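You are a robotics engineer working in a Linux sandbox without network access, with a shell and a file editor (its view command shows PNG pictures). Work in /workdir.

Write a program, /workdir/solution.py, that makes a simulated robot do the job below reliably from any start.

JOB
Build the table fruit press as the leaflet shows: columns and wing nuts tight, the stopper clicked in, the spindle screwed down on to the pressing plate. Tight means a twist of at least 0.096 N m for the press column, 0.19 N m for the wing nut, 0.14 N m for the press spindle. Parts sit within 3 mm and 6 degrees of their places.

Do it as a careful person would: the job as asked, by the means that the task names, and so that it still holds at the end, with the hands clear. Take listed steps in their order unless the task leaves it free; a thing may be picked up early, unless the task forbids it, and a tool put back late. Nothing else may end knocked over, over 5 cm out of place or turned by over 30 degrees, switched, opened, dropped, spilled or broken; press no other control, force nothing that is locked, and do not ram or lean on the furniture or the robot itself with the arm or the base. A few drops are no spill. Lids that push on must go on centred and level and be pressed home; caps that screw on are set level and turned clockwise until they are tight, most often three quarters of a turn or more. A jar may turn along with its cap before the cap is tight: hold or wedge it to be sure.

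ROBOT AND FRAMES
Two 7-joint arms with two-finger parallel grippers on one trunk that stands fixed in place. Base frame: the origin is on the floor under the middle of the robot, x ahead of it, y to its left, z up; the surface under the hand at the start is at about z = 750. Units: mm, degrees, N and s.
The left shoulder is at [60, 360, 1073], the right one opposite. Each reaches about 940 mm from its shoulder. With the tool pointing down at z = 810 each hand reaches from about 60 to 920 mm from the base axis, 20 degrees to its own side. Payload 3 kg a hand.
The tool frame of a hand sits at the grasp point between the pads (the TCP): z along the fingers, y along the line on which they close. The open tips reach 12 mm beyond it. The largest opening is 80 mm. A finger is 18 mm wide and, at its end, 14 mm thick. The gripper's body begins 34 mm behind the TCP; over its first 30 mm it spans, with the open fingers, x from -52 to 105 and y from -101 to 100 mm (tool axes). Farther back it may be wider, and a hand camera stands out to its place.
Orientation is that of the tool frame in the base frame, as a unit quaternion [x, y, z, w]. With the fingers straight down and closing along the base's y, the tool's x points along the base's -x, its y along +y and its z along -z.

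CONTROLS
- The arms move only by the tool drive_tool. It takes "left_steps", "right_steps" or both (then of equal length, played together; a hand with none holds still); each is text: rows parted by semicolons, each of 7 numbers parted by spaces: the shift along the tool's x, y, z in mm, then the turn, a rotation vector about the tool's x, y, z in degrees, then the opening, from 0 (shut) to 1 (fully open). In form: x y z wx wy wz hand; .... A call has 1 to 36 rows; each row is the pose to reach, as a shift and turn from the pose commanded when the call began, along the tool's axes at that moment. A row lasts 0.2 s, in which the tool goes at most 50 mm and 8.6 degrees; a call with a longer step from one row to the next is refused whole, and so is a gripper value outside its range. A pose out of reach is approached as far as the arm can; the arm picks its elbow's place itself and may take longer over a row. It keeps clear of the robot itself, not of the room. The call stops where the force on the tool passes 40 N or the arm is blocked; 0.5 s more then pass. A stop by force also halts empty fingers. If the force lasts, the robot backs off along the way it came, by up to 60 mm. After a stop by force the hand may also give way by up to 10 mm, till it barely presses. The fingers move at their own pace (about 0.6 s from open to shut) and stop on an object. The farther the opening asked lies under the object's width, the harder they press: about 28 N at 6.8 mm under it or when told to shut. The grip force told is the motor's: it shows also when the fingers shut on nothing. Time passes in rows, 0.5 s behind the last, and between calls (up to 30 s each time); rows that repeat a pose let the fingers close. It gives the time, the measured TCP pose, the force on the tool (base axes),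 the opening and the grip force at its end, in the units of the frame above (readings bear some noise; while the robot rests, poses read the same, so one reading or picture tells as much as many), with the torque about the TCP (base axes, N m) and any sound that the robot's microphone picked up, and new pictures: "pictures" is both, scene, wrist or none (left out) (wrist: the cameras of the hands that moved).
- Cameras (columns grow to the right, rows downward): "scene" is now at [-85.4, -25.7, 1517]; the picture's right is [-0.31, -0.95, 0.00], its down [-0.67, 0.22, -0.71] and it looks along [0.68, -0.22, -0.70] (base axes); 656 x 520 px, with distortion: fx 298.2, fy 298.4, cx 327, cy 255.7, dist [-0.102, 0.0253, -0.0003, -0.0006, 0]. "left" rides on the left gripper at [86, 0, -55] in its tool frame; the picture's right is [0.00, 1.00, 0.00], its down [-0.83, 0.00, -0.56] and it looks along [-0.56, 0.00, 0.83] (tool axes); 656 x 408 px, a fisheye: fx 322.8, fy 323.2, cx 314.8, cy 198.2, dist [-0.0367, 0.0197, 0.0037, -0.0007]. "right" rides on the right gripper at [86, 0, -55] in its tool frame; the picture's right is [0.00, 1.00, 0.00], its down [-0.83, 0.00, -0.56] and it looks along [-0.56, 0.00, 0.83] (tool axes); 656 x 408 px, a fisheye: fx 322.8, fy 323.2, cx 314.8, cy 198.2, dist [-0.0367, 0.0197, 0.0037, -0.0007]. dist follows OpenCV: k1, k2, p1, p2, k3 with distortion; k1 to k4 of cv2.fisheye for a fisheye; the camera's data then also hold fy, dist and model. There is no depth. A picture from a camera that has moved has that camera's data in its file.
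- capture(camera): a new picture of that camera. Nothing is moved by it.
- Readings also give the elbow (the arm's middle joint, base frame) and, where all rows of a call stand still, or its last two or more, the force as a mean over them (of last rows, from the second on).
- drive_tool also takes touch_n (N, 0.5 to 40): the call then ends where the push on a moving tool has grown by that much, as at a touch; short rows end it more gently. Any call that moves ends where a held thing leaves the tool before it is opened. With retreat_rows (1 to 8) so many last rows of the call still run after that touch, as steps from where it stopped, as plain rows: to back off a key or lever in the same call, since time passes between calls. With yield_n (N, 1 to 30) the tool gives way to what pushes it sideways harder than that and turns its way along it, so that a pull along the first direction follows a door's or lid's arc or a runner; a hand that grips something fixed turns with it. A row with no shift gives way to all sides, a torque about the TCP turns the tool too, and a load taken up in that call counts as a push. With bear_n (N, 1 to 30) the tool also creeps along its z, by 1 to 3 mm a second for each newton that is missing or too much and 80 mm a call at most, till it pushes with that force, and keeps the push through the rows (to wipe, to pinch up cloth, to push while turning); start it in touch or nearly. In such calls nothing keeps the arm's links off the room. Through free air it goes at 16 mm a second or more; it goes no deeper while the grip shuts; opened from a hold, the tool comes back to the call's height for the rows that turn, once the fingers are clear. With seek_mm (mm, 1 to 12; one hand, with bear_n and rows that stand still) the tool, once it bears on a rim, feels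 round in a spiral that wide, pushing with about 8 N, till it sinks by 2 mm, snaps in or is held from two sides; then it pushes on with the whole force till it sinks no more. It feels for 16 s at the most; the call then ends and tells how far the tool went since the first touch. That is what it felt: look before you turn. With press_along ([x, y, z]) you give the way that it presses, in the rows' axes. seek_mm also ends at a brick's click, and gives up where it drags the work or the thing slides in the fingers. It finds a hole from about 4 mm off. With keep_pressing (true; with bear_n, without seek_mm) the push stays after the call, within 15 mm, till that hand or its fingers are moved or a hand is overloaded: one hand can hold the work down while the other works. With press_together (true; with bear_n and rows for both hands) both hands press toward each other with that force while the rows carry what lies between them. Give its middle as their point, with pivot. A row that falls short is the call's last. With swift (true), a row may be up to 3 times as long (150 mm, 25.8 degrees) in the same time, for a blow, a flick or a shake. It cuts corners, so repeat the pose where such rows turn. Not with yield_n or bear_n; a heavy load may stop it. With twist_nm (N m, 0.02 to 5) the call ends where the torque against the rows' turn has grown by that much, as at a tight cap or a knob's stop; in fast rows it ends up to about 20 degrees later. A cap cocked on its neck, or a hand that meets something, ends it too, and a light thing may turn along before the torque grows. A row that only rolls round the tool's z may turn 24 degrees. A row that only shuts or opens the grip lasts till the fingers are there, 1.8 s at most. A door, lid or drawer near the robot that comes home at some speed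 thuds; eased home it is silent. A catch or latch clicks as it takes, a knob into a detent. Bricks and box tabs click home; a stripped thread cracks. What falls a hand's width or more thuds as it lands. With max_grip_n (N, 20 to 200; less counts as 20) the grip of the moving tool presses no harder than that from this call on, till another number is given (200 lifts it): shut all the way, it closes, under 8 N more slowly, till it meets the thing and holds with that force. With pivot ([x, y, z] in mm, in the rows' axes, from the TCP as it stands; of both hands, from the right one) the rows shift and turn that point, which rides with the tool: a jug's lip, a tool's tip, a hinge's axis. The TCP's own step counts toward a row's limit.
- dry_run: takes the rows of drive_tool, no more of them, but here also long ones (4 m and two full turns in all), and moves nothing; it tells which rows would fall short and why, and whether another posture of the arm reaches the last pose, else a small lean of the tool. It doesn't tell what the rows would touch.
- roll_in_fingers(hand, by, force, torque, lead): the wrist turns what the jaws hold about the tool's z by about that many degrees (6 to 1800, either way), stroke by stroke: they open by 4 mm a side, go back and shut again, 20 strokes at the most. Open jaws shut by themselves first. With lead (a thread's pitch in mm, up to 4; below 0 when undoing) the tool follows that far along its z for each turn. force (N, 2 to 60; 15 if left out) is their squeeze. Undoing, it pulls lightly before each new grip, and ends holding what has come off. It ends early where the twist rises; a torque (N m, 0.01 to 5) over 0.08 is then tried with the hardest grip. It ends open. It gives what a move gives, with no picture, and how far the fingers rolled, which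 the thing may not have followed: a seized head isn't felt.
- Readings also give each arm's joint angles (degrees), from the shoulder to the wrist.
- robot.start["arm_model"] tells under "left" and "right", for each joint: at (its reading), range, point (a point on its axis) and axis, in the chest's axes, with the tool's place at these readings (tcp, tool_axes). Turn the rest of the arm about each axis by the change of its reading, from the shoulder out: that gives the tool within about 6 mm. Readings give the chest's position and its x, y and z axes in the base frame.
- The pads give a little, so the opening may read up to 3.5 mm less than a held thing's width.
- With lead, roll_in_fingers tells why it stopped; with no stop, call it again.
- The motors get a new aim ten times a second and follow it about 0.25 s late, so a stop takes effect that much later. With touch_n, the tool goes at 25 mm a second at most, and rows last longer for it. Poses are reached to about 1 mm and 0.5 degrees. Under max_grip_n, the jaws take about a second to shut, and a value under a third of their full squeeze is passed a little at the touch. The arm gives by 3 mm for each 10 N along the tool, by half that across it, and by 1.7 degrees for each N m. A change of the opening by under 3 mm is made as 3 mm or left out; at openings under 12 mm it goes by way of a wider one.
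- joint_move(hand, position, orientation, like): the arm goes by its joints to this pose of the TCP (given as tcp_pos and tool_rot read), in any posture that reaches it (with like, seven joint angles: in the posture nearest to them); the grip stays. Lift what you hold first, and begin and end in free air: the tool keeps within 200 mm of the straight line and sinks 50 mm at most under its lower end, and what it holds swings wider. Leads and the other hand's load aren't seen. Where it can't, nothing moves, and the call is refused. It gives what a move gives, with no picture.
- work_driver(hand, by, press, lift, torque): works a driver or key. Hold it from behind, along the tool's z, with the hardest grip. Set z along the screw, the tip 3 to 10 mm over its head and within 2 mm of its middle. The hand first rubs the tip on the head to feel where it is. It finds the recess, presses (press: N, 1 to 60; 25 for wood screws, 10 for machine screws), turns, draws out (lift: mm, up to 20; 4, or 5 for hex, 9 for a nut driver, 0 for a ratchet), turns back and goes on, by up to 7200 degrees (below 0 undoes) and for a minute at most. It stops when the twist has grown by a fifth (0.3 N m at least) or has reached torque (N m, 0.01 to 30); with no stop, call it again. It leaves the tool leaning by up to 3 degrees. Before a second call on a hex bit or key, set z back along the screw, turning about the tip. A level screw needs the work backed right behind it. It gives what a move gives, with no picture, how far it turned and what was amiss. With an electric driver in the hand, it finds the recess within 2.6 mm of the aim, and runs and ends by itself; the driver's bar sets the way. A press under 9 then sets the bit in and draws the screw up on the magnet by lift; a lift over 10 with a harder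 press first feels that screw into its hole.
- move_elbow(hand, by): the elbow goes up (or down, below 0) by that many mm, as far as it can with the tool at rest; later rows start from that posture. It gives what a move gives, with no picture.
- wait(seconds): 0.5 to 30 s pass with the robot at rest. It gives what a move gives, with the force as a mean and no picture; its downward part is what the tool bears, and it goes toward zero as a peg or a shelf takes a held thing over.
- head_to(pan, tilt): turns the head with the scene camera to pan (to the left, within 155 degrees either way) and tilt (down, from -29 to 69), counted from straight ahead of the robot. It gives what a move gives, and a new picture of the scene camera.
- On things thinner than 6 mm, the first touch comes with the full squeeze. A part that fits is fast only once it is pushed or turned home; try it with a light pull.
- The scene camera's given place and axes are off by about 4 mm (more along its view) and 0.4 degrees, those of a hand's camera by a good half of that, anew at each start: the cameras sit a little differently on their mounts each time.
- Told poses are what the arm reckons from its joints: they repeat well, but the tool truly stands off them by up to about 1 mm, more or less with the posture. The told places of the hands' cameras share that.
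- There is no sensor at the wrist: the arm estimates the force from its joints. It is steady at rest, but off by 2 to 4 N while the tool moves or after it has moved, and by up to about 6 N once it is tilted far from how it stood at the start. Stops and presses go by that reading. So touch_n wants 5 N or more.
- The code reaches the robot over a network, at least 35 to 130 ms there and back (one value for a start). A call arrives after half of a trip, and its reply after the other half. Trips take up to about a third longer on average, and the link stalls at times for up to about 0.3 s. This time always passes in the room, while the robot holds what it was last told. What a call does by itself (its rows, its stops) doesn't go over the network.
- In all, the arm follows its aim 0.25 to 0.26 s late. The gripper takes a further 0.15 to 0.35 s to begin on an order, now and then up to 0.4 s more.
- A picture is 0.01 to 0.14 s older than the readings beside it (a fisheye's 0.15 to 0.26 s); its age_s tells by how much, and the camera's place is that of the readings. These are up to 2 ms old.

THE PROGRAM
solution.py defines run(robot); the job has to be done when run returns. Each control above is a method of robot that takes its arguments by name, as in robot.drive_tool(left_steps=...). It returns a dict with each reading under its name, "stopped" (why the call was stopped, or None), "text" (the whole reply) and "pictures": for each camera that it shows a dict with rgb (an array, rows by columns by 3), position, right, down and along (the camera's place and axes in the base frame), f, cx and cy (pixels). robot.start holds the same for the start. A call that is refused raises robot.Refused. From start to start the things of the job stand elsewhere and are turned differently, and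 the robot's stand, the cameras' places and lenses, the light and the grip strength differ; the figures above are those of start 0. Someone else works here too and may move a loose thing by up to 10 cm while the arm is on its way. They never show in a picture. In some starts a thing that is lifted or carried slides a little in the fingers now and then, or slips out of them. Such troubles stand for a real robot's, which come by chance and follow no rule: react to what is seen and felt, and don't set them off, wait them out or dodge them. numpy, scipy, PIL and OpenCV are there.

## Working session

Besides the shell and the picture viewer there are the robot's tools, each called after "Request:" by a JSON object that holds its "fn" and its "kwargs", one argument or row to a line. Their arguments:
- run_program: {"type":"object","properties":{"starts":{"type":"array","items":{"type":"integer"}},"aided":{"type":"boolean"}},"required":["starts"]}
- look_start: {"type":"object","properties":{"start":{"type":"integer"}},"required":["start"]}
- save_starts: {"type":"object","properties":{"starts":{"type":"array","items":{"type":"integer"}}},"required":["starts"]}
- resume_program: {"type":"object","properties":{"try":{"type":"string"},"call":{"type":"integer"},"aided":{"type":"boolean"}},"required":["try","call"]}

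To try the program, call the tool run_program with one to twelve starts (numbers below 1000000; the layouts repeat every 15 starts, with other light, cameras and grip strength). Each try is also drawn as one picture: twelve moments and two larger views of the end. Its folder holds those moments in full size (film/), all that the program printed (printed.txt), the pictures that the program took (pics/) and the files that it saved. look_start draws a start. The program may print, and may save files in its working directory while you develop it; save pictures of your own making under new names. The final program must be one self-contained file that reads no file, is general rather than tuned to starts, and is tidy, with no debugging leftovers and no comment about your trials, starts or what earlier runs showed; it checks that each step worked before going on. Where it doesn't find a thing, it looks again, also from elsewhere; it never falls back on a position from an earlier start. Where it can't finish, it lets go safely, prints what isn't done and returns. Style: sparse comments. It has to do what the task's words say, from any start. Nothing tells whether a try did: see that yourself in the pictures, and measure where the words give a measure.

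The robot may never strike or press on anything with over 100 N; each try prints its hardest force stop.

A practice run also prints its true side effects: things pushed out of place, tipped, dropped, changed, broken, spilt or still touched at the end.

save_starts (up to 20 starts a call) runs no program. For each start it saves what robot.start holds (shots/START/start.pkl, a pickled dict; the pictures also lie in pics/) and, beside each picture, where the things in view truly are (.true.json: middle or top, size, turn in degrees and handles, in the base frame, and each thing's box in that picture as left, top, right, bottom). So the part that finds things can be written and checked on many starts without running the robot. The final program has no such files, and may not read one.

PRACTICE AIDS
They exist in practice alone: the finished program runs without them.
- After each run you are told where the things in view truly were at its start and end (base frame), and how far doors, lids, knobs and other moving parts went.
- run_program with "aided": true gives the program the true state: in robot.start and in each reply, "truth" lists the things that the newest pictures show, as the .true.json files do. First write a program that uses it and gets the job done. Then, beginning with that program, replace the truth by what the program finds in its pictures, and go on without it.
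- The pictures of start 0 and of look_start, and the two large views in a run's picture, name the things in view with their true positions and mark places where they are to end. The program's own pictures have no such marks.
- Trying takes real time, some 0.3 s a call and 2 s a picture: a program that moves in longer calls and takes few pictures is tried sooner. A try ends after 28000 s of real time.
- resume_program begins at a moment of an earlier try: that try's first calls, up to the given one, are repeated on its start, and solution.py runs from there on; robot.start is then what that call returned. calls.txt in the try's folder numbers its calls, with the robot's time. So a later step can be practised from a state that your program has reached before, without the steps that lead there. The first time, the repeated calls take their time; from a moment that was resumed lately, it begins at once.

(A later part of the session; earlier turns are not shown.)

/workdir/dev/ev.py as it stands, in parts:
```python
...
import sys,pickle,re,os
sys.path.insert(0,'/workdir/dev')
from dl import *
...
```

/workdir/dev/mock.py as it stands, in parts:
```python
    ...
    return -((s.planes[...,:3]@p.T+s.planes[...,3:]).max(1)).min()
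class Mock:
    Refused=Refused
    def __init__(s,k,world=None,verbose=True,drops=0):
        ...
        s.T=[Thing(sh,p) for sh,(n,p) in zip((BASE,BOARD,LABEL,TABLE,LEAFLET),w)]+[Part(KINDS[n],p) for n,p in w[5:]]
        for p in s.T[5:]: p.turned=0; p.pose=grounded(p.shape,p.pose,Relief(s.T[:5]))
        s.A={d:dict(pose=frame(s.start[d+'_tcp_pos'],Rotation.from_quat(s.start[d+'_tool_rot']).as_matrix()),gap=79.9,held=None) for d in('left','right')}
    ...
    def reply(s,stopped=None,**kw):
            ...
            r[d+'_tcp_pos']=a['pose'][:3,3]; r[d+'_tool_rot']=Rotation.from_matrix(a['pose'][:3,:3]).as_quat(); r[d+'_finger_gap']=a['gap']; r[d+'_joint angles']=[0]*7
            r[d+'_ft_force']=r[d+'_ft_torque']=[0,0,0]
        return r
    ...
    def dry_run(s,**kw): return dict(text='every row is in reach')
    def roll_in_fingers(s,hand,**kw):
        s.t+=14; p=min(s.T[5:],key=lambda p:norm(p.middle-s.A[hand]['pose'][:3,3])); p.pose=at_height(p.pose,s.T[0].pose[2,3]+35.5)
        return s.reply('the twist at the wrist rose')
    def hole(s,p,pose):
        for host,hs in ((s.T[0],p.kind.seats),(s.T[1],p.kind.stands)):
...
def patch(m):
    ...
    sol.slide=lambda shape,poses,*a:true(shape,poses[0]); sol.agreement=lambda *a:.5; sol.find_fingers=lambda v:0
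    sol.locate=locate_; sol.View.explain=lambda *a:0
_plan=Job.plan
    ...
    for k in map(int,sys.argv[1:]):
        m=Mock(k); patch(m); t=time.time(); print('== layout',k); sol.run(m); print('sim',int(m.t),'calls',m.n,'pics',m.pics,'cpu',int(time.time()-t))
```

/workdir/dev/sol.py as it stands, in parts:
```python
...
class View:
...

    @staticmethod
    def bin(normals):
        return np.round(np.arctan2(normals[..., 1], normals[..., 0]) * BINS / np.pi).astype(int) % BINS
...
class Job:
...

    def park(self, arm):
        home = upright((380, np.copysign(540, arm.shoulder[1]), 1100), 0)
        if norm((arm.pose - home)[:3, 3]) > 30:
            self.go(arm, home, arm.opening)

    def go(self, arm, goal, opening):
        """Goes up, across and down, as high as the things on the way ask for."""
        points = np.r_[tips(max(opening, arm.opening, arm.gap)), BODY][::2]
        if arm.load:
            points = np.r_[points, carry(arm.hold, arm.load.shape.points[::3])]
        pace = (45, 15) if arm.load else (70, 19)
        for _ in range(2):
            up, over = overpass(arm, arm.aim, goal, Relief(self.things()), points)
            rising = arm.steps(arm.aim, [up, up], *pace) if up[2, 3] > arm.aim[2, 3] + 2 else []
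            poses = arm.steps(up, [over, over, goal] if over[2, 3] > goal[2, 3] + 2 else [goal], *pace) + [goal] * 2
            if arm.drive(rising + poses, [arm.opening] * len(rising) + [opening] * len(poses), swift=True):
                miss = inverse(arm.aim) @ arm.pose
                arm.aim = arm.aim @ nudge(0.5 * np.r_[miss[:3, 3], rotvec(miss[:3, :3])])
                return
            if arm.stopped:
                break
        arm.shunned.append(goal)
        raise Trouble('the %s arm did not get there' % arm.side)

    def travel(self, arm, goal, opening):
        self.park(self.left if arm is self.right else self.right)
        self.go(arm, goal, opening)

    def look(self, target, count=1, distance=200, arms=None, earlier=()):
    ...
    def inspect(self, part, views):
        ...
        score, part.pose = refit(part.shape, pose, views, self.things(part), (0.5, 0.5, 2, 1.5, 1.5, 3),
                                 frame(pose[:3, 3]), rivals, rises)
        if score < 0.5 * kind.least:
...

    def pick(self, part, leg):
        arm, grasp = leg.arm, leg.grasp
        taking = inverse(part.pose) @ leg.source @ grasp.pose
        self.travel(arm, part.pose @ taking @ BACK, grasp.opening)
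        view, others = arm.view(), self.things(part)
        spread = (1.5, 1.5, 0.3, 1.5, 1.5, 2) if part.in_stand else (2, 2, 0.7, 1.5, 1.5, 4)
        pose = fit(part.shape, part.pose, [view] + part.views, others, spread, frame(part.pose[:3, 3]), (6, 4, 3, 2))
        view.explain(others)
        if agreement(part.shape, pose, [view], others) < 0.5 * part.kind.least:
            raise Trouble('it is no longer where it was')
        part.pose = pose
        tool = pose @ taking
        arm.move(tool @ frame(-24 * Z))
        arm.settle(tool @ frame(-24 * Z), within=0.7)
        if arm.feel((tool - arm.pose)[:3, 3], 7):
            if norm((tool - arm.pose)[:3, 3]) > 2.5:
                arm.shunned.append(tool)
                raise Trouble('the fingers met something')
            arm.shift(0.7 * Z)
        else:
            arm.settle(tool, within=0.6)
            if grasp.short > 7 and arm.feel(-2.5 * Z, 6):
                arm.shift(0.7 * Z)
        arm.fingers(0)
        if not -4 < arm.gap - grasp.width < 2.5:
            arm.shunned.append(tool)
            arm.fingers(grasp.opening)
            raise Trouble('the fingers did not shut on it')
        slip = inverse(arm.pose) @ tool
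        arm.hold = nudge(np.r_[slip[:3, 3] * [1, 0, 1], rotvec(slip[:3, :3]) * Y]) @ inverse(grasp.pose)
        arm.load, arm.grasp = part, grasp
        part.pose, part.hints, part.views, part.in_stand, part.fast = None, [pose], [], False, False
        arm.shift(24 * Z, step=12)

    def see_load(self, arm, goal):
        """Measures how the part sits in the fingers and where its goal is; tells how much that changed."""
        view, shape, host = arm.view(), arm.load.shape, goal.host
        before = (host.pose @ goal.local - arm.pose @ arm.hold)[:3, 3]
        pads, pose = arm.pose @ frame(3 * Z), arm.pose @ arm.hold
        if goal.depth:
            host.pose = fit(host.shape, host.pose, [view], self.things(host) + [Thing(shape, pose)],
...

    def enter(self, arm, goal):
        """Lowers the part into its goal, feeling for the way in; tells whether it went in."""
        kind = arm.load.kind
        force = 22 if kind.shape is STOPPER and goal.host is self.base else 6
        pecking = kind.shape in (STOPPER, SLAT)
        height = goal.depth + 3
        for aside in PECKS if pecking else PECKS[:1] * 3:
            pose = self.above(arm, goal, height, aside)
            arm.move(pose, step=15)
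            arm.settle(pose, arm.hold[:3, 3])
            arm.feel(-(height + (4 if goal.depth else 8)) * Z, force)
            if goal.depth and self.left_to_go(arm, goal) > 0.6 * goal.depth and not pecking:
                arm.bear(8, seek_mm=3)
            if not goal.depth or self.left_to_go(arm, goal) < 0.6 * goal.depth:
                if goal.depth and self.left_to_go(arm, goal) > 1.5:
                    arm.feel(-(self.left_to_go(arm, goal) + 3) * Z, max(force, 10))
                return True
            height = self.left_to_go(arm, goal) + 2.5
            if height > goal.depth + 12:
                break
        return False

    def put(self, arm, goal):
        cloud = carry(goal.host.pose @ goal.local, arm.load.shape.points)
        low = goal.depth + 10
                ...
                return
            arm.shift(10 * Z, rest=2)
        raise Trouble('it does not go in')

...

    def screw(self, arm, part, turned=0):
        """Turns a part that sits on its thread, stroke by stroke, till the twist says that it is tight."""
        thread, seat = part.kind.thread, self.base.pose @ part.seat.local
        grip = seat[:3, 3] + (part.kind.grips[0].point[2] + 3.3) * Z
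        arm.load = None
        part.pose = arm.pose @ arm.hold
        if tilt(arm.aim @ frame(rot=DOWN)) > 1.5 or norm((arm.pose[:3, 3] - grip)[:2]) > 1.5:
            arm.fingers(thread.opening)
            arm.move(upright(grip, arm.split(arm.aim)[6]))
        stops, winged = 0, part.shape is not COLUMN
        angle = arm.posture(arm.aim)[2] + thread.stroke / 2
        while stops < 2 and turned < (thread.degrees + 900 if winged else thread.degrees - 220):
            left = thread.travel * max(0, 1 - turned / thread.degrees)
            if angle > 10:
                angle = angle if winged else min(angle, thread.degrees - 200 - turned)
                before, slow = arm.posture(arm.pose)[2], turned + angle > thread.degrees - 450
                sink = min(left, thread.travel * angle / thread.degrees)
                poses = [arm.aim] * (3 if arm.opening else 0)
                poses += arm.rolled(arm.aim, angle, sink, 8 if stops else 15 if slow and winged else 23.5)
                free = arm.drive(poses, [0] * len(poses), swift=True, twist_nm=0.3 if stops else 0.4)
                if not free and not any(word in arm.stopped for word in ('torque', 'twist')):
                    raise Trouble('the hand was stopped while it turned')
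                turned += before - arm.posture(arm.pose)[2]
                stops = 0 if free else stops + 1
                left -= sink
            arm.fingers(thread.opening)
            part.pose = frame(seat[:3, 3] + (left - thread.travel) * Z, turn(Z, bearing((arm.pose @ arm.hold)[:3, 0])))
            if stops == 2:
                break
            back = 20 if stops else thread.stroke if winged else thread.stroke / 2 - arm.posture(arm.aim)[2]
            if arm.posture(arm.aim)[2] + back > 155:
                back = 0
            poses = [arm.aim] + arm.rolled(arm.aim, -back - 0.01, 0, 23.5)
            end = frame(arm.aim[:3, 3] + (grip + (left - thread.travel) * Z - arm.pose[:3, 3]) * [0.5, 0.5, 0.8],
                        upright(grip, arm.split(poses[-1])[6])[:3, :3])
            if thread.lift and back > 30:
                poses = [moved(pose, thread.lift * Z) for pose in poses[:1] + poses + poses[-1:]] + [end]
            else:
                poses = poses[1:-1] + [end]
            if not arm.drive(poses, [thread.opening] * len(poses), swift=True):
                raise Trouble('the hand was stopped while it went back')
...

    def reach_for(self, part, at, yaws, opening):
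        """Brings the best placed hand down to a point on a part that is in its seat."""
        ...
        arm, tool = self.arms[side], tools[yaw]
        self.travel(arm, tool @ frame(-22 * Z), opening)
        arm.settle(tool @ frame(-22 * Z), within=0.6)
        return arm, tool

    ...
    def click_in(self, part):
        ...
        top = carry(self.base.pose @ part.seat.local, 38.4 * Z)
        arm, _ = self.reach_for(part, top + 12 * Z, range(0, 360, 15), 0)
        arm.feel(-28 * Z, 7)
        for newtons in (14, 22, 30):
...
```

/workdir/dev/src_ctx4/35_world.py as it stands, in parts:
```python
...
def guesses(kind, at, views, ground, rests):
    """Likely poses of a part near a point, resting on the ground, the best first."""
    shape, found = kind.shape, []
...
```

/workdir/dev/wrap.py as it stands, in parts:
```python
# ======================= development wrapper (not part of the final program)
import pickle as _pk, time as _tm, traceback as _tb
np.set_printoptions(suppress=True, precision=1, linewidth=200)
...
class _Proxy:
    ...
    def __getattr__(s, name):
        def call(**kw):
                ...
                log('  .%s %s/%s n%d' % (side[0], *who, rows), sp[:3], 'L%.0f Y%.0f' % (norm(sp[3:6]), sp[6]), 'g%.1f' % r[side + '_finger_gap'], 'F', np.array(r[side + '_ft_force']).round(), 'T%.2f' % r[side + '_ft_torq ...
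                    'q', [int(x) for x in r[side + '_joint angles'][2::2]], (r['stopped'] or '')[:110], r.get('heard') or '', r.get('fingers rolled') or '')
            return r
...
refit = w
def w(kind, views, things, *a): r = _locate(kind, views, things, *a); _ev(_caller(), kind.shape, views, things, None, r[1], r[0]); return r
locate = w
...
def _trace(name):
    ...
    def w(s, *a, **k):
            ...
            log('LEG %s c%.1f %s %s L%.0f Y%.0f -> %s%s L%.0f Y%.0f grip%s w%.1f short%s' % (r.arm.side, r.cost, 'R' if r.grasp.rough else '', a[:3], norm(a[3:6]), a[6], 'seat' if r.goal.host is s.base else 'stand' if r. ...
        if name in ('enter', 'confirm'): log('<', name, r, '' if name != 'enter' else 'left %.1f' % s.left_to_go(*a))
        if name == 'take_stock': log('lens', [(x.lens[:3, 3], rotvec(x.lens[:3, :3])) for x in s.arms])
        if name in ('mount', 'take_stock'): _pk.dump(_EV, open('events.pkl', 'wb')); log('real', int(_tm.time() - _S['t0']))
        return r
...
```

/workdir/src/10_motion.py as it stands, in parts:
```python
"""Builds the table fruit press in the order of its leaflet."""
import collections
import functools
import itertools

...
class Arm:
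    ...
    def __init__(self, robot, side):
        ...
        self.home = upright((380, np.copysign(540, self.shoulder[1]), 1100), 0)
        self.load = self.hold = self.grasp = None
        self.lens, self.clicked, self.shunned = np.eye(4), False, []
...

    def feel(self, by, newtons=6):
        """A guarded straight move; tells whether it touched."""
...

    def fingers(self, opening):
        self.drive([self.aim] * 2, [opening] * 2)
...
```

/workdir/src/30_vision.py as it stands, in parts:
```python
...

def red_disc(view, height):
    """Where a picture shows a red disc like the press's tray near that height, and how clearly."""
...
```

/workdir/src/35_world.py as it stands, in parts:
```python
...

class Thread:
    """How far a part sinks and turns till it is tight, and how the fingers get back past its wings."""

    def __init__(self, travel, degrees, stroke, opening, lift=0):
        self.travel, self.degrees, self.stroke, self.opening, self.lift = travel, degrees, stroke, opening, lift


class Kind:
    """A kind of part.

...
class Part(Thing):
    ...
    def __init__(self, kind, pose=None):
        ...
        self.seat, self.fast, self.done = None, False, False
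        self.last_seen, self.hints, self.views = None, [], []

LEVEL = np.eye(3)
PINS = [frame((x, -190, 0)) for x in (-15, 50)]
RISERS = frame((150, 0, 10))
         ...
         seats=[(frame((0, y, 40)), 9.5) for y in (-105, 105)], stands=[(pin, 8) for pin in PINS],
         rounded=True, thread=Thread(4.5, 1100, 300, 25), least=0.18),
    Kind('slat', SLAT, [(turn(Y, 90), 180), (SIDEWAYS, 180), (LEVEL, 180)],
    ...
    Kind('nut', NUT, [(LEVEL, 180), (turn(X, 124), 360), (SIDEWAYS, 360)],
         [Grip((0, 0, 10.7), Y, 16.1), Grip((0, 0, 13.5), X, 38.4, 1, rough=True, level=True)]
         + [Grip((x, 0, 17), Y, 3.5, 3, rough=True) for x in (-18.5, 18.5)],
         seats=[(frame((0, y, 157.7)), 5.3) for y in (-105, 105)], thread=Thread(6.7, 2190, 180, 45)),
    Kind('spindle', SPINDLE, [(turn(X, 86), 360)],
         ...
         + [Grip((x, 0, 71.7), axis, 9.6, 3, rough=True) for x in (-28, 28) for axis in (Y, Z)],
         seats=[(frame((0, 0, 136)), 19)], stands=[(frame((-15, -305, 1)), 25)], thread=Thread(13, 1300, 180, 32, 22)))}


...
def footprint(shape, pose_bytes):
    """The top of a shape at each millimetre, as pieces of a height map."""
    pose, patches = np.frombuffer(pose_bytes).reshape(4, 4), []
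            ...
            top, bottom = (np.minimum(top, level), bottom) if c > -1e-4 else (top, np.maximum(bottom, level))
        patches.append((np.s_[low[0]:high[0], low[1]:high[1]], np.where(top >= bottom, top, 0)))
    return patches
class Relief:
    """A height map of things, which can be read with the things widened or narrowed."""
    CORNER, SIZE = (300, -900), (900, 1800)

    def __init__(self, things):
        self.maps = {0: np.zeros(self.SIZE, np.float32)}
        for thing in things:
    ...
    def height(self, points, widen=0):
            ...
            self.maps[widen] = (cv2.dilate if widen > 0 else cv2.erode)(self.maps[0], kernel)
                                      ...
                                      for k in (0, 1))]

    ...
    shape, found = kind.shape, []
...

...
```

```bash
cd /workdir; cat > /tmp/ed.py <<'EOF'
import re
def sub(f, old, new, count=1):
    s=open(f).read(); assert s.count(old)>=1, (f, old[:60]); assert count==0 or s.count(old)==count, (f, s.count(old), old[:60])
    open(f,'w').write(s.replace(old,new))
def between(f, a, b, new):
    s=open(f).read(); i=s.index(a); j=s.index(b,i+1) if b else len(s)
    open(f,'w').write(s[:i]+new+s[j:])
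M,S,V,W,P,J=['/workdir/src/%s.py'%n for n in ('10_motion','20_shapes','30_vision','35_world','40_plan','50_job')]
EOF
cp /tmp/ed.py dev/ed.py
cat > /tmp/e1.py <<'EOF'
import sys; sys.path.insert(0,'/workdir/dev')
from ed import *
# motion
between(M,'    def feel(self','    def fingers(self','''    def feel(self, by, newtons=6, step=4.5):
        """A guarded straight move; tells whether it touched."""
        return not self.shift(by, step=step, touch_n=newtons)

    def align(self, goal, point=(0, 0, 0)):
        """Goes to a pose, and on by what a point that rides with the tool then lacks."""
        self.move(goal, step=15)
        miss = carry(goal, point) - carry(self.pose, point)
        if norm(miss[:2]) > 0.8:
            self.shift(miss * [1, 1, 0])

''')
sub(M,"self.load = self.hold = self.grasp = None","self.load = self.hold = self.grasp = self.imprint = None")
# relief
sub(W,"patches.append((np.s_[low[0]:high[0], low[1]:high[1]], np.where(top >= bottom, top, 0)))",
 "patches.append((np.s_[low[0]:high[0], low[1]:high[1]], np.where(top >= bottom, 10 * top + 0.5, 0).astype(np.int16)))")
sub(W,'"""The top of a shape at each millimetre, as pieces of a height map."""','"""The top of a shape, in tenths of a millimetre, as pieces of a height map."""')
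sub(W,"CORNER, SIZE = (300, -900), (900, 1800)","CORNER, SIZE = (370, -920), (830, 1640)")
sub(W,"np.zeros(self.SIZE, np.float32)","np.zeros(self.SIZE, np.int16)")
between(W,"        return self.maps[widen][tuple(","    def rise(",'''        x, y = (np.clip(points[..., k] - (self.CORNER[k] - 0.5), 0, self.SIZE[k] - 1).astype(np.int32) for k in (0, 1))
        return self.maps[widen].take(x * self.SIZE[1] + y) * np.float32(0.1)

''')
sub(W,"grid(np.arange(310, 1150, 5), np.arange(-890, 890, 5))","grid(np.arange(380, 1150, 5), np.arange(-890, 690, 5))")
# thread
between(W,"class Thread:","class Kind:",'''class Thread:
    """How far a part sinks and turns till it is tight, with what twist, and how the fingers get back past its wings."""

    def __init__(self, travel, degrees, twist, stroke, opening, lift=0):
        self.travel, self.degrees, self.twist = travel, degrees, twist
        self.stroke, self.opening, self.lift = stroke, opening, lift


''')
sub(W,"Thread(4.5, 1100, 300, 25)","Thread(4.5, 1100, 0.16, 290, 25)")
sub(W,"Thread(6.7, 2190, 180, 45)","Thread(6.7, 2190, 0.27, 180, 45)")
sub(W,"stands=[(frame((-15, -305, 1)), 25)], thread=Thread(13, 1300, 180, 32, 22)))}","stands=[(frame((-15, -305, 1)), 25)],\n         thread=Thread(13, 1300, 0.22, 180, 32, 22)))}")
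sub(W,"Grip((0, 0, 13.5), X, 38.4","Grip((0, 0, 14.5), X, 38.4")
sub(W,"PINS = [frame((x, -190, 0)) for x in (-15, 50)]","PINS = [frame((x, y, 0)) for x, y in ((-15, -190), (50, -190), (-90, -270), (-90, -340))]")
sub(J,"'column': PINS,","'column': PINS[:2],")
sub(W,"self.last_seen, self.hints, self.views = None, [], []","self.last_seen, self.doubted, self.hints, self.views = None, np.zeros(3), [], []")
# polish
sub(W,'''"""Likely poses of a part near a point, resting on the ground, the best first, and whether that is uneven."""''','''"""Likely poses of a part near a point, resting on the ground, the best first."""''')
sub(W,"return sorted(found, key=lambda guess: -guess[0]), len(leans) > 1","return sorted(found, key=lambda guess: -guess[0])")
between(W,"def polish(","def locate(",'''def nearest_rest(kind, rest, down):
    """A way to rest, spun about the part's axis to come nearest to how it rests now."""
    return max((rest @ turn(Z, a) for a in range(0, 360, 3 if kind.rounded else 180)), key=lambda rot: -rot[2] @ down)


def rested(kind, pose, ground):
    """The nearest pose in which a part lies on level ground."""
    down = downward(pose)
    rest = max((nearest_rest(kind, rest, down) for rest, _ in kind.rests), key=lambda rot: -rot[2] @ down)
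    pose = spun(pose, between(-rest[2], down), 1, kind.shape.middle)
    return moved(pose, ground.rise(carry(pose, kind.shape.points), -2) * Z)


def polish(kind, pose, views, things, ground):
    """Fits a part from a rough pose: as lying level and, in doubt, as leaning. Gives the agreement and the pose."""
    shape, best = kind.shape, (0, pose)
    level = (4, 4, 0.01, 4 if shape is SPINDLE else 0.01, 0.01, 10)
    for found, spread, gain in ((rested(kind, pose, ground), level, 0), (pose, (4, 4, 3, 8, 8, 10), 0.04)):
        pivot = frame(carry(found, shape.middle), turn(Z, bearing(found[:3, 2])))
        found = fit(shape, found, views, things, spread, pivot, (7, 5, 4, 3))
        if not kind.rounded and tilt(found) < 30:
            found = slide(shape, [spun(found, Z, a) for a in range(0, 180, 5)], np.zeros((1, 3)), views, 1.2)
        found = fit(shape, found, views, things, spread, pivot, (4, 3, 2, 2))
        taken = any(norm(carry(found, shape.middle) - thing.middle) < 9 for thing in things if thing.shape is shape)
        score = 0 if taken else agreement(shape, found, views, things)
        if score > best[0] + gain:
            best = score, found
        if score > kind.least + 0.05 and np.ptp(ground.height(carry(found, shape.points))) < 1:
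            break
    rise = ground.rise(carry(best[1], shape.points), -2)
    return best[0], moved(best[1], rise * Z) if abs(rise) < 2.5 else best[1]


''')
sub(W,'''    best = max([(0, None)] + [polish(kind, hint, views, things, True) for hint in hints], key=lambda one: one[0])
    ground = Relief([thing for thing in things if not isinstance(thing, Part)])
''','''    ground = Relief([thing for thing in things if not isinstance(thing, Part)])
    best = max([(0, None)] + [polish(kind, hint, views, things, ground) for hint in hints], key=lambda one: one[0])
''')
sub(W,'''        likely, uneven = guesses(kind, at, sharp, ground)
        for score, pose in likely[:4]:''','''        for score, pose in guesses(kind, at, sharp, ground)[:4]:''')
sub(W,"polish(kind, pose, sharp, things, uneven)","polish(kind, pose, sharp, things, ground)")
sub(W,"    return best[0], None if best[1] is None else grounded(shape, best[1], ground)","    return best")
between(P,"def nearest_rest(","def spots(",'''def stands(kind, board, things, avoid=()):
    """Goals at those stands that no part is in the way of."""
    loose = Relief([thing for thing in things if isinstance(thing, Part)])
    return [goal for goal in places(kind, board, kind.stands, things)
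            if not loose.height(carry(board.pose @ goal.local, kind.shape.points[::7]), 5).any()
            and all(norm(((board.pose @ goal.local)[:3, 3] - point)[:2]) > reach for point, reach in avoid)]


''')
sub(P,"def spots(kind, rest, board, relief, near, avoid=None):","def spots(kind, rest, board, relief, near, avoid=()):")
sub(P,'''        if avoid is not None:
            flat &= norm((points - avoid)[..., :2], axis=2).min(1) > 120
''','''        for point, reach in avoid:
            flat &= norm((points - point)[..., :2], axis=2).min(1) > reach
''')
sub(P,"direct=True, avoid=None):","direct=True, avoid=()):")
sub(P,"    The things stand as in `now` for that leg and as in `later` for those after it.\n","    The things stand as in `now` for that leg and as in `later` for those after it. `avoid` holds points,\n    each with the distance that the part is to keep from it.\n")
sub(P,"stations = [functools.partial(places, kind, board, kind.stands, now)] * bool(kind.stands) + [","stations = [functools.partial(stands, kind, board, now + later, [*avoid, (part.middle, 8)])] * bool(kind.stands) + [")
sub(J,"avoid=part.middle)","avoid=[(part.middle, 115)])")
sub(J,"goals = places(kind, self.board, kind.stands, things)\n","goals = stands(kind, self.board, things)\n")
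# vision: imprint
sub(V,"def red_disc(",'''def imprint(shape, pose, view):
    """A shape with only those edges that a view shows, set just where it shows them."""
    points, directions, lengths = view.outline(shape, pose, view.blockers([], carry(pose, shape.middle), shape.radius))
    shown = copy.copy(shape)
    shown.edges, shown.planes = shape.edges[:0], shape.planes[:0]
    if len(points):
        uv, normals, _ = view.across(points, directions)
        offset, clear = view.trace(uv, normals, 4)
        sight = unit(view.eye - points)
        aside = unit(np.cross(directions, sight))
        points = points + aside * (offset / dot(view.project(points + aside) - uv, normals))[:, None]
        rot = pose[:3, :3]
        shown.edges = np.c_[carry(inverse(pose), points), directions @ rot, sight @ rot, sight @ rot, clear, lengths][clear > 0.7]
    return shown


def red_disc(''')
sub(M,"import collections\n","import collections\nimport copy\n")
EOF
python3 /tmp/e1.py; grep -n "def refit" -A10 src/30_vision.py
```

```text
262:def refit(shape, pose, views, things, spread, pivot, rivals, shifts):
263-    """Fits a shape from where it should be and from the best rival pose. Gives the agreement and the pose."""
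264-    for view in views:
265-        view.explain(things)
266-    found = [fit(shape, start, views, things, spread, pivot, (5, 3, 2, 2))
267-             for start in (pose, slide(shape, rivals, shifts, views, 0.8))]
268-    scores = [agreement(shape, one, views, things) for one in found]
269-    best = int(scores[1] > scores[0] + 0.03)
270-    return scores[best], found[best]
271-
272-
```

```bash
cd /workdir; cat > /tmp/e2.py <<'EOF'
import sys; sys.path.insert(0,'/workdir/dev')
from ed import *
sub(V,"def refit(shape, pose, views, things, spread, pivot, rivals, shifts):","def refit(shape, pose, views, things, spread, pivot, rivals, shifts, gain):")
sub(V,"scores[0] + 0.03)","scores[0] + gain)")
sub(J,"frame(pose[:3, 3]), rivals, rises)","frame(pose[:3, 3]), rivals, rises, 0.06)")
between(J,"    def park(","    def travel(",'''    def park(self, arm):
        if norm((arm.pose - arm.home)[:3, 3]) > 30:
            self.go(arm, arm.home, arm.opening)

    def go(self, arm, goal, opening):
        """Goes up, across and down, as high as the things on the way ask for."""
        points = np.r_[tips(max(opening, arm.opening, arm.gap)), BODY][::2]
        if arm.load:
            points = np.r_[points, carry(arm.hold, arm.load.shape.points[::3])]
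        pace, relief = (45, 15) if arm.load else (70, 19), Relief(self.things())
        for unwound in (False, True):
            if unwound:
                arm.unwind()
            up, over = overpass(arm, arm.aim, goal, relief, points)
            if not arm.can_pass([up, over, goal]):
                continue
            rising = arm.steps(arm.aim, [up, up], *pace) if up[2, 3] > arm.aim[2, 3] + 2 else []
            poses = arm.steps(up, [over, over, goal] if over[2, 3] > goal[2, 3] + 2 else [goal], *pace) + [goal] * 2
            if arm.drive(rising + poses, [arm.opening] * len(rising) + [opening] * len(poses), swift=True):
                miss = inverse(arm.aim) @ arm.pose
                arm.aim = arm.aim @ nudge(0.5 * np.r_[miss[:3, 3], rotvec(miss[:3, :3])])
                return
            if arm.stopped:
                break
        arm.shunned.append(goal)
        raise Trouble('the %s arm did not get there' % arm.side)

''')
between(J,"    def pick(","    @staticmethod\n    def above",'''    def pick(self, part, leg):
        arm, grasp = leg.arm, leg.grasp
        taking = inverse(part.pose) @ leg.source @ grasp.pose
        self.travel(arm, part.pose @ taking @ BACK, grasp.opening)
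        view, others = arm.view(), self.things(part)
        spread = (1.5, 1.5, 0.01, 1.5, 1.5, 2) if part.in_stand else (2, 2, 0.01, 0.01, 0.01, 4)
        pose = fit(part.shape, part.pose, [view] + part.views, others, spread, frame(part.pose[:3, 3]), (6, 4, 3, 2))
        view.explain(others)
        if agreement(part.shape, pose, [view], others) < 0.5 * part.kind.least and norm(part.middle - part.doubted) > 4:
            part.doubted = part.middle
            raise Trouble('it is no longer where it was')
        part.pose, tool = pose, pose @ taking
        self.lower_round(arm, tool, grasp)
        arm.fingers(0)
        if not -4 < arm.gap - grasp.width < 2.5:
            arm.shunned.append(tool)
            arm.fingers(grasp.opening)
            raise Trouble('the fingers did not shut on it')
        slip = inverse(arm.pose) @ tool
        arm.hold = nudge(np.r_[slip[:3, 3] * [1, 0, 1], rotvec(slip[:3, :3]) * Y]) @ inverse(grasp.pose)
        arm.imprint = imprint(part.shape, arm.pose @ arm.hold, arm.view())
        arm.load, arm.grasp = part, grasp
        part.pose, part.hints, part.views, part.in_stand, part.fast = None, [pose], [], False, False
        arm.shift(24 * Z, step=12)

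    def lower_round(self, arm, tool, grasp):
        """Brings the open fingers to a pose; for a low grip, down to just over the ground."""
        arm.move(tool @ frame(-24 * Z))
        if arm.feel((tool - arm.pose)[:3, 3], 7):
            if norm((tool - arm.pose)[:3, 3]) > 2.5:
                arm.shunned.append(tool)
                raise Trouble('the fingers met something')
            arm.shift(0.7 * Z)
        elif grasp.short and Relief(self.fixed).rise(carry(tool, tips(grasp.opening))) > -3.5:
            arm.shift((0.7 if arm.feel(-7 * Z, step=2.5) else 7) * Z)

    def see_load(self, arm, goal):
        """Looks whether the part has slid in the fingers, and where its goal is; tells how much that changed."""
        view, host = arm.view(), goal.host
        pads, pose = arm.pose @ frame(3 * Z), arm.pose @ arm.hold
        before = (host.pose @ goal.local - pose)[:3, 3]
        if goal.depth:
            host.pose = fit(host.shape, host.pose, [view], self.things(host) + [Thing(arm.load.shape, pose)],
                            (1.5, 1.5, 0.01, 0.01, 0.01, 0.7), host.pose, (6, 4, 3, 2), most=600)
        rivals = [spun(pads, Y, a) @ inverse(pads) @ pose for a in (0, -3, 3, -6, 6, -10, 10, -14, 14, -19, 19, -25, 25)]
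        slides = grid(np.arange(-3, 3.1, 1.5), np.arange(-1, 12, 1)) @ np.array([unit(np.cross(pads[:3, 1], Z)), -Z, Z])
        score, found = refit(arm.imprint, pose, [view], self.things(), (0.5, 0.01, 0.5, 0.01, 1, 0.01), pads,
                             rivals, slides, 0.15)
        if score > 0.3 and norm((found - pose)[:3, 3]) > 1.5:
            arm.hold = inverse(arm.pose) @ found
        return norm((host.pose @ goal.local - arm.pose @ arm.hold)[:3, 3] - before)

''')
between(J,"    def enter(","    def put(",'''    def enter(self, arm, goal):
        """Lowers the part into its goal, feeling for the way in; tells whether it went in."""
        kind = arm.load.kind
        if not goal.depth:
            arm.move(self.above(arm, goal, 6))
            return arm.feel(-22 * Z)
        force = 22 if kind.shape is STOPPER and goal.host is self.base else 6
        pecking, height = kind.shape in (STOPPER, SLAT), goal.depth + 3
        for aside in PECKS if pecking else PECKS[:1] * 2:
            arm.align(self.above(arm, goal, height, aside), arm.hold[:3, 3])
            touched = arm.feel(-(height + 6) * Z, force)
            if touched and not pecking and 0.6 * goal.depth < self.left_to_go(arm, goal) < goal.depth + 6:
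                arm.bear(8, seek_mm=3)
            left = self.left_to_go(arm, goal)
            if left < -3 or left > goal.depth + 10:
                break
            if touched and left < 0.6 * goal.depth:
                if left > 1.5:
                    arm.feel(-(left + 4) * Z, max(force, 10))
                return True
            height = left + 2.5
        return False

''')
sub(J,"            arm.shift(10 * Z, rest=2)\n","            arm.shift(max(4, low - self.left_to_go(arm, goal)) * Z, rest=2)\n")
between(J,"    def screw(","    def reach_for(",'''    def screw(self, arm, part, turned=0):
        """Turns a part that sits on its thread, stroke by stroke, till it bears the twist that makes it tight."""
        thread, seat = part.kind.thread, self.base.pose @ part.seat.local
        grip = seat[:3, 3] + (part.kind.grips[0].point[2] + 3.3) * Z
        arm.load, part.pose, free = None, arm.pose @ arm.hold, True
        if tilt(arm.aim @ frame(rot=DOWN)) > 1.5 or norm((arm.pose[:3, 3] - grip)[:2]) > 1.5:
            arm.fingers(thread.opening)
            arm.move(upright(grip - thread.sunk(turned) * Z, arm.split(arm.aim)[6]))
        for _ in range(30):
            angle = arm.posture(arm.aim)[2] + thread.stroke / 2
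            if angle > 20:
                before, late = arm.posture(arm.pose)[2], turned + angle > thread.degrees - 400
                free = self.stroke(arm, angle, thread.sunk(turned + angle) - thread.sunk(turned),
                                   8 if not free else 15 if late else 23.5)
                turned += before - arm.posture(arm.pose)[2]
                held = arm.twist
                arm.fingers(thread.opening)
                part.pose = frame(seat[:3, 3] - thread.sunk(turned) * Z, turn(Z, bearing((arm.pose @ arm.hold)[:3, 0])))
                part.fast = (late or not free) and held - arm.twist > thread.twist
                if part.fast or turned > thread.degrees + 900:
                    break
            else:
                arm.fingers(thread.opening)
                self.wind_back(arm, part, grip - thread.sunk(turned) * Z)
        self.back_off(arm)
        if not part.fast:
            raise Trouble('it does not get tight')

    @staticmethod
    def stroke(arm, angle, sink, rate):
        """Grips and turns, the last bit slowly so that the twist stays on; tells whether it turned freely."""
        poses = [arm.aim] * (3 if arm.opening else 0) + arm.rolled(arm.aim, angle - 7, sink, rate)
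        poses += arm.rolled(poses[-1], 7, 0, 3.5)
        free = arm.drive(poses, [0] * len(poses), swift=True, twist_nm=0.45)
        if not free:
            if not any(word in arm.stopped for word in ('torque', 'twist')):
                raise Trouble('the hand was stopped while it turned')
            arm.drive(arm.rolled(arm.aim, 7, 0, 2.5), [0] * 3, twist_nm=0.8)
        return free

    @staticmethod
    def wind_back(arm, part, grip):
        thread = part.kind.thread
        back = thread.stroke / 2 - arm.posture(arm.aim)[2] if part.kind.rounded else thread.stroke
        poses = arm.rolled(arm.aim, -back, 0, 23.5)
        end = upright(arm.aim[:3, 3] + (grip - arm.pose[:3, 3]) * [0.5, 0.5, 0.8], arm.split(poses[-1])[6])
        poses = [moved(pose, thread.lift * Z) for pose in [arm.aim] * 2 + poses] if thread.lift else poses[:-1]
        if not arm.drive(poses + [end], [thread.opening] * (len(poses) + 1), swift=True):
            raise Trouble('the hand was stopped while it went back')

''')
sub(J,'''        self.travel(arm, tool @ frame(-22 * Z), opening)
        arm.settle(tool @ frame(-22 * Z), within=0.6)
''','''        self.travel(arm, tool @ frame(-22 * Z), opening)
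''')
sub(J,"        arm, _ = self.reach_for(part, top + 12 * Z, range(0, 360, 15), 0)\n        arm.feel(-28 * Z, 7)","        arm, tool = self.reach_for(part, top + 12 * Z, range(0, 360, 15), 0)\n        arm.feel((tool - arm.pose)[:3, 3] - 6 * Z, 7)")
sub(W,"        self.stroke, self.opening, self.lift = stroke, opening, lift\n","""        self.stroke, self.opening, self.lift = stroke, opening, lift

    def sunk(self, turned):
        return self.travel * min(1, turned / self.degrees)
""")
EOF
python3 /tmp/e2.py; sh build.sh; python3 -m pyflakes dev/sol.py; grep -h "screw/\|screw" runs/013_start3/log.txt | head -50 | cut -c1-200
```

```text
  50   72.4 > screw column
  51   74.6   .r transfer/screw n7 [629.8 -54.9 899. ] L1 Y-78 g15.0 F [ 1.  1. -1.] T-0.15 q [-52, 41, 81]   
  52   76.1   .r screw/fingers n2 [629.8 -55.  899. ] L1 Y-78 g25.1 F [-2. -2.  0.] T-0.07 q [-52, 41, 81]   
  53   80.1   .r transfer/screw n13 [629.1 -56.  898.4] L0 Y223 g25.1 F [-1. -1. -0.] T-0.09 q [-2, 1, -195]   
  54   84.6   .r transfer/screw n16 [630.3 -56.1 897.5] L0 Y-77 g15.2 F [ 2. -2.  1.] T-0.07 q [-53, 42, 80]   
  55   86.8   .r screw/fingers n2 [630.3 -56.1 897.5] L0 Y-77 g25.3 F [-0. -1.  1.] T-0.05 q [-53, 42, 79]   
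  56   90.6   .r transfer/screw n13 [629.  -55.5 896.5] L0 Y223 g25.3 F [ 0. -0. -0.] T0.01 q [-2, 1, -196]   
  57   95.4   .r transfer/screw n16 [630.2 -55.9 895.4] L0 Y-77 g15.2 F [ 3. -1.  2.] T-0.14 q [-53, 42, 80]   
  58   97.0   .r screw/fingers n2 [630.2 -55.8 895.4] L0 Y-77 g25.3 F [ 0. -1.  1.] T-0.12 q [-53, 42, 79]   
  59  101.1   .r transfer/screw n13 [629.8 -55.  895.7] L0 Y223 g25.3 F [ 0.  0. -1.] T-0.04 q [-2, 1, -196]   
  60  104.4   .r transfer/screw n10 [629.9 -54.3 895.3] L0 Y76 g15.2 F [-1.  1.  1.] T0.00 q [-26, 18, -59]   
  61  106.7   .r screw/fingers n2 [629.7 -55.  894.6] L0 Y77 g25.3 F [-2. -1.  2.] T0.04 q [-26, 18, -60]   
  62  109.0   .r transfer/screw n7 [629.5 -54.6 895.3] L0 Y224 g25.3 F [ 1. -0. -0.] T-0.04 q [-2, 1, -196]   
  64  131.8   .r screw/back_off n4 [629.5 -54.8 929.4] L0 Y-46 g25.3 F [-1. -1.  0.] T0.02 q [-40, 25, 58]   
  80  154.6 > screw column
  81  156.8   .r transfer/screw n7 [ 630.1 -264.9  897.2] L1 Y-95 g15.2 F [-1. -2. -1.] T-0.11 q [-23, 10, 97]   
  82  159.1   .r screw/fingers n2 [ 630.  -265.   897.4] L0 Y-95 g25.3 F [ 0.  0. -0.] T-0.07 q [-22, 11, 96]   
  83  162.5   .r transfer/screw n13 [ 630.  -265.1  897.8] L0 Y206 g25.3 F [-1. -2.  0.] T-0.02 q [22, -11, -188]   
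  84  167.1   .r transfer/screw n16 [ 630.  -265.   897.1] L0 Y-96 g15.2 F [ 0. -2.  1.] T-0.06 q [-22, 12, 96]   
  85  169.3   .r screw/fingers n2 [ 630.  -264.9  897.1] L0 Y-95 g25.3 F [ 1. -2.  1.] T-0.06 q [-22, 11, 96]   
  86  172.8   .r transfer/screw n13 [ 629.4 -264.5  895.7] L0 Y205 g25.3 F [-1.  1.  1.] T-0.05 q [22, -12, -186]   
  87  177.2   .r transfer/screw n16 [ 630.  -264.8  895.5] L0 Y-96 g15.2 F [-0. -1.  1.] T0.04 q [-24, 13, 96]   
  88  179.4   .r screw/fingers n2 [ 630.  -264.8  895.5] L0 Y-96 g25.3 F [ 0. -2.  1.] T0.03 q [-24, 13, 96]   
  89  182.8   .r transfer/screw n13 [ 629.6 -264.9  895.2] L0 Y205 g25.3 F [ 0. -1. -2.] T-0.09 q [21, -11, -187]   
  90  186.0   .r transfer/screw n10 [ 630.4 -264.1  894.7] L0 Y61 g15.2 F [-1.  2.  0.] T-0.04 q [1, 0, -50]   
  91  187.6   .r screw/fingers n2 [ 630.3 -265.1  894.7] L0 Y61 g25.3 F [-1. -1.  1.] T-0.03 q [1, 0, -51]   
  92  190.4   .r transfer/screw n7 [ 629.9 -265.8  894.1] L0 Y204 g25.3 F [-1. -2. -0.] T-0.21 q [21, -11, -187]   
  95  262.0   .r screw/back_off n4 [ 629.4 -265.6  928.9] L0 Y-75 g25.8 F [ 1. -2.  1.] T-0.01 q [-21, 8, 78]   
  98  264.8 > screw_on column
 100  268.9   .r screw_on/feel n5 [ 630.7 -265.5  894. ] L0 Y-74 g25.8 F [ 0. -1.  2.] T0.04 q [-19, 10, 76]   
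 100  268.9 > screw column
python3.13: No module named pyflakes
```

```bash
cd /workdir; grep -h -A45 "> screw nut" runs/013_start*/log.txt | grep -n "torque\|twist" | head; grep -h -B3 -A3 "torque grew" runs/013_start*/log.txt | cut -c1-170 | head -40; ls runs/011_start30; grep -h -B2 -A3 "torque grew" runs/011_start30/printed.txt | cut -c1-220 | head -40
```

```text
10: 162  342.2   .r transfer/screw n11 [ 631.1 -105.5  932.1] L0 Y-20 g6.4 F [1. 1. 0.] T-0.12 q [-26, 14, 34] stopped in row 11 (right hand): the torque grew by the amount asked; the commanded pose is now the measured on  
 159  332.7   .r transfer/screw n11 [ 631.1 -105.4  933.4] L0 Y-21 g6.2 F [0. 2. 3.] T0.09 q [-27, 15, 35]   
 160  334.6   .r screw/fingers n2 [ 631.1 -105.4  933.4] L0 Y-21 g45.3 F [-1. -1.  0.] T0.08 q [-27, 15, 35]   
 161  337.0   .r transfer/screw n8 [ 631.2 -105.9  931.9] L0 Y159 g45.3 F [-0.  0.  1.] T0.07 q [1, -1, -134]   
 162  342.2   .r transfer/screw n11 [ 631.1 -105.5  932.1] L0 Y-20 g6.4 F [1. 1. 0.] T-0.12 q [-26, 14, 34] stopped in row 11 (right hand): the torque grew by the amount 
 162  342.2 PRINT time cap
calls.txt
film
film.png
pics
printed.txt
solution.py
tw 2512 478.8 [ 629.3 -314.9  925.6] yaw -45.0 gap 15.9 34.9 F [0.3 1.3 0.5] Tz -0.03 []
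tw 2564 487.8 [ 629.1 -314.9  925. ] yaw -45.0 gap 15.9 35.1 F [0.2 0.  0.3] Tz 0.17 []
tw 2600 495.6 [ 629.2 -315.5  924.8] yaw 88.5 gap 15.4 35.1 F [ 0.1 -0.7 -0.3] Tz -0.06 ['stopped in row 7 (right hand): the torque grew by the amount asked; the commanded pose is now the measured one']
slow 2621 497.7 [ 629.1 -315.1  924.8] yaw 84.8 gap 15.8 35.2 F [-1.1  0.4 -0.7] Tz 0.63 []
slow 2631 498.7 [ 629.  -315.   924.8] yaw 79.7 gap 15.9 34.9 F [-2.1  0.8 -1. ] Tz 0.8 []
slow 2645 499.8 [ 629.  -315.   924.8] yaw 75.1 gap 16.1 34.6 F [-1.3 -1.  -0.9] Tz 0.77 []
--
tw 3123 593.1 [ 629.9 -209.9  959.3] yaw -40.2 gap 19.2 34.8 F [-3.7  2.6 -0.5] Tz 0.13 []
tw 3162 601.4 [ 630.4 -210.2  958.7] yaw -39.6 gap 18.9 34.7 F [-4.4  1.8  0.8] Tz 0.31 []
tw 3185 607.6 [ 629.5 -209.7  959.1] yaw 126.0 gap 19.7 35.1 F [-0.9 -1.8 -0.6] Tz 0.77 ['stopped in row 6 (right hand): the torque grew by the amount asked; the commanded pose is now the measured one']
slow 3192 608.6 [ 629.9 -210.1  959.1] yaw 122.3 gap 20.9 35.1 F [-1.4  0.2  0.3] Tz 1.46 []
slow 3199 609.5 [ 630.2 -210.1  958.9] yaw 117.6 gap 23.5 35.4 F [-0.1  1.   0.7] Tz 1.65 []
slow 3205 610.5 [ 629.7 -209.8  958.9] yaw 113.1 gap 26.3 34.3 F [-0.6  0.   3.3] Tz 2.15 []
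```

```bash
cd /workdir; cat > /tmp/e3.py <<'EOF'
import sys; sys.path.insert(0,'/workdir/dev')
from ed import *
sub(J,'''                held = arm.twist
                arm.fingers(thread.opening)
''','''                held, missed = arm.twist, arm.gap < part.kind.grips[0].width - 3
                arm.fingers(thread.opening)
''')
sub(J,"                if part.fast or turned > thread.degrees + 900:","                if part.fast or missed or turned > thread.degrees + 900:")
K='/workdir/dev/mock.py'
sub(K,"p.pose=grounded(p.shape,p.pose,Relief(s.T[:5]))","p.pose=grounded(p,Relief(s.T[:5]))")
sub(K,"class Mock:","""def grounded(p,g):
    r=rested(p.kind,p.pose,g)
    if norm(rotvec(r[:3,:3]@p.pose[:3,:3].T))<6 and abs(r[2,3]-p.pose[2,3])<3: return r
    rise=g.rise(carry(p.pose,p.shape.points),-2); return moved(p.pose,rise*Z) if abs(rise)<2.5 else p.pose
class Mock:""")
sub(K,"r[d+'_ft_force']=r[d+'_ft_torque']=[0,0,0]","h=a['held']; r[d+'_ft_force']=[0,0,0]; r[d+'_ft_torque']=[0,0,.5 if h and h.kind.thread and h.turned>h.kind.thread.degrees else 0]")
between(K,"    def roll_in_fingers(","    def hole(","""    def joint_move(s,hand,position,**kw):
        s.t+=5; s.A[hand]['pose']=upright(position,0); print('   (joint move)'); return s.reply()
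""")
sub(K,"sol.locate=locate_;","sol.imprint=lambda shape,*a:shape; sol.locate=locate_;")
K='/workdir/dev/wrap.py'
sub(K,"def w(kind, views, things, *a): r = _locate","""_imprint, _KEEP = imprint, []
def w(shape, pose, view):
    r = _imprint(shape, pose, view); _KEEP.append(r); _NAMES[id(r)] = _NAMES[id(shape)]; _ev('imprint', shape, [view], [], pose, pose, len(r.edges)); return r
imprint = w
def w(kind, views, things, *a): r = _locate""")
sub(K,"        if name in ('enter', 'confirm'):","""        if name == 'pick':
            x = a[1].arm; x.move(x.aim, rest=1); v = x.view(); _ev('lifted', x.load.shape, [v], s.things(), x.pose @ x.hold, x.pose @ x.hold, 0)
        if name in ('enter', 'confirm'):""")
sub(K,"log('real', int(_tm.time() - _S['t0']))","log('real', int(_tm.time() - _S['t0']), 'cpu', int(_tm.process_time()), 'MB', _rs.getrusage(0).ru_maxrss // 1024)")
sub(K,"import pickle as _pk,","import resource as _rs, pickle as _pk,")
sub(K,"'q', [int(x)","'e', (q - a.aim)[:3, 3] if rows < 0 else '', 'q', [int(x)")
sub(K,"'e', (q - a.aim)[:3, 3] if rows < 0 else '', 'q'","'q'")
EOF
python3 /tmp/e3.py; sh build.sh; cat dev/dl.py; (cd dev; /usr/bin/time -v python3 mock.py 1 2>&1 | grep -v "^\s[A-Z]" ; )
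```

```text
import sys; sys.path.insert(0,'/workdir/dev')
from sol import *
import sol
import camlib, glob, json, time
from camlib import sheet
np.set_printoptions(suppress=True,precision=2,linewidth=200)
def V(f,corr=None,gap=79.9):
    if not f.startswith('/'): 
        r,n=f.split(':'); f=glob.glob('/workdir/runs/%s/pics/%s_*.png'%(r,n))[0]
    d=camlib.load(f)
    if corr is None: corr=nudge(np.array(camlib.CAL0['left' if 'left' in f else 'right']))
    v=View(d,corr,gap); v.f=f; return v
def draw(v,things,at=None,r=60,size=400,occl=True,gamma=.8,others=[]):
    if at is None: s=size/408; o=np.zeros(2); W,H=int(656*s),size
    else:
        rp=r*323/norm(at-v.eye); s=size/2/rp; o=v.project(np.array(at,float))-rp; W=H=size
    im=cv2.warpAffine(v.rgb,np.float32([[s,0,-o[0]*s],[0,s,-o[1]*s]]),(W,H),flags=cv2.INTER_CUBIC)
    im=np.ascontiguousarray((255*np.clip(im/255,0,1)**gamma).astype(np.uint8))
    for t in things:
        b=v.blockers([x for x in things+others if x is not t],t.middle,t.shape.radius) if occl else None
        P,T,L=v.outline(t.shape,t.pose,b)
        for p,q in zip(v.project(P-T*.35),v.project(P+T*.35)):
            cv2.line(im,tuple(((p-o)*s*16).astype(int)),tuple(((q-o)*s*16).astype(int)),(0,255,255),1,cv2.LINE_AA,4)
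    return im
C0=frame((630,-210,762))
bash: line 198: /usr/bin/time: No such file or directory
```

```bash
cd /workdir/dev; sed -i "s/'cpu',int(time.time()-t))/'cpu',int(time.time()-t),'MB',__import__('resource').getrusage(0).ru_maxrss\/\/1024)/" mock.py; sed -i 's/cv2.warpAffine(v.rgb,/cv2.warpAffine(np.float32(v.rgb),/' dl.py; python3 mock.py 1 2>&1 | tail -40
```

```text
== layout 1
  47 stopper r c9.7   [ 803 -217  777] lean11 yaw  86 -> spot[ 788 -387  777] lean11 yaw -90 grip[-0.  7. 33.] o12 9.9s
  69 stopper r c5.4   [ 788 -392  777] lean26 yaw  90 -> seat[554 -56 817] lean60 yaw 150 grip[ 0.  7. 38.] o12 0.3s
 100 column  r c0.2   [ 615 -249  858] lean 0 yaw  45 -> seat[ 630 -164  898] lean 0 yaw  60 grip[ 0.  0. 97.] o12 0.1s
 156 column  r c0.2   [ 680 -249  858] lean 0 yaw  60 -> seat[630  45 898] lean 0 yaw  75 grip[ 0.  0. 97.] o12 0.1s
 217 slat    l c0.4   [608 312 846] lean 0 yaw -90 -> seat[580 -59 866] lean 0 yaw -90 grip[ 0.  0. 81.] o11 0.2s
 235 slat    l c0.4   [552 312 846] lean 0 yaw -90 -> seat[680 -59 866] lean 0 yaw -90 grip[ 0.  0. 81.] o11 0.1s
 252 slat    l c0.4   [608 266 846] lean 0 yaw -90 -> seat[590 -89 866] lean 0 yaw -54 grip[ 0.  0. 81.] o11 0.1s
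 272 slat    l c0.4   [552 266 846] lean 0 yaw -90 -> seat[671 -89 866] lean 0 yaw-126 grip[ 0.  0. 81.] o11 0.1s
 291 slat    l c0.5   [608 220 846] lean 0 yaw -90 -> seat[590 -30 866] lean 0 yaw  54 grip[ 0.  0. 81.] o11 0.1s
 314 slat    r c0.8   [552 220 846] lean 0 yaw  90 -> seat[671 -30 866] lean 0 yaw 126 grip[ 0.  0. 81.] o11 0.2s
 335 slat    r c1.1   [608 174 846] lean 7 yaw  90 -> seat[ 646 -107  866] lean 8 yaw  18 grip[ 0.  0. 81.] o11 0.1s
 353 slat    r c1.1   [552 175 849] lean15 yaw  90 -> seat[ 614 -107  869] lean15 yaw 162 grip[ 0.  1. 84.] o11 0.1s
 376 slat    l c1.3   [608 128 846] lean 7 yaw -90 -> seat[646 -12 866] lean 8 yaw-198 grip[ 0.  0. 81.] o11 0.2s
 395 slat    l c1.0   [552 127 846] lean 8 yaw -90 -> seat[614 -12 866] lean 7 yaw-162 grip[ 0. -0. 81.] o11 0.1s
 419 hoop    l c0.2   [755 299 777] lean 0 yaw -30 -> seat[560 -59 870] lean 0 yaw   0 grip[70.  0. 16.] o12 0.3s
 443 plate   r c0.3   [ 700 -500  844] lean 7 yaw  75 -> seat[630 -59 872] lean 8 yaw  60 grip[ 0.  0. 87.] o11 0.4s
 463 bar     r c3.2   [ 780 -131  787] lean 0 yaw  90 -> seat[ 630 -131  910] lean 0 yaw  90 grip[  0. -72.  16.] o12 0.4s
 483 nut     r c0.2   [ 677 -310  775] lean 0 yaw  88 -> seat[630  45 933] lean 0 yaw  90 grip[ 0.  0. 14.] o12 0.2s
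 598 nut     r c0.2   [ 743 -300  775] lean 0 yaw  -5 -> seat[ 630 -164  933] lean 0 yaw  45 grip[ 0.  0. 14.] o12 0.2s
 711 spindle r c13.7 R [ 483 -429  776] lean 2 yaw  76 -> spot[ 512 -517  771] lean11 yaw -25 grip[ 4. -6. 46.] o12 13.3s
 731 spindle r c8.1 R [ 513 -517  767] lean26 yaw 150 -> stand[ 611 -357  808] lean60 yaw 120 grip[ 0. -9. 46.] o12 0.5s
 749 spindle r c0.1   [ 615 -364  837] lean 0 yaw  30 -> seat[630 -59 972] lean 0 yaw  75 grip[ 0.  0. 75.] o12 0.1s
The press is built.
sim 843 calls 467 pics 133 cpu 71 MB 272
```

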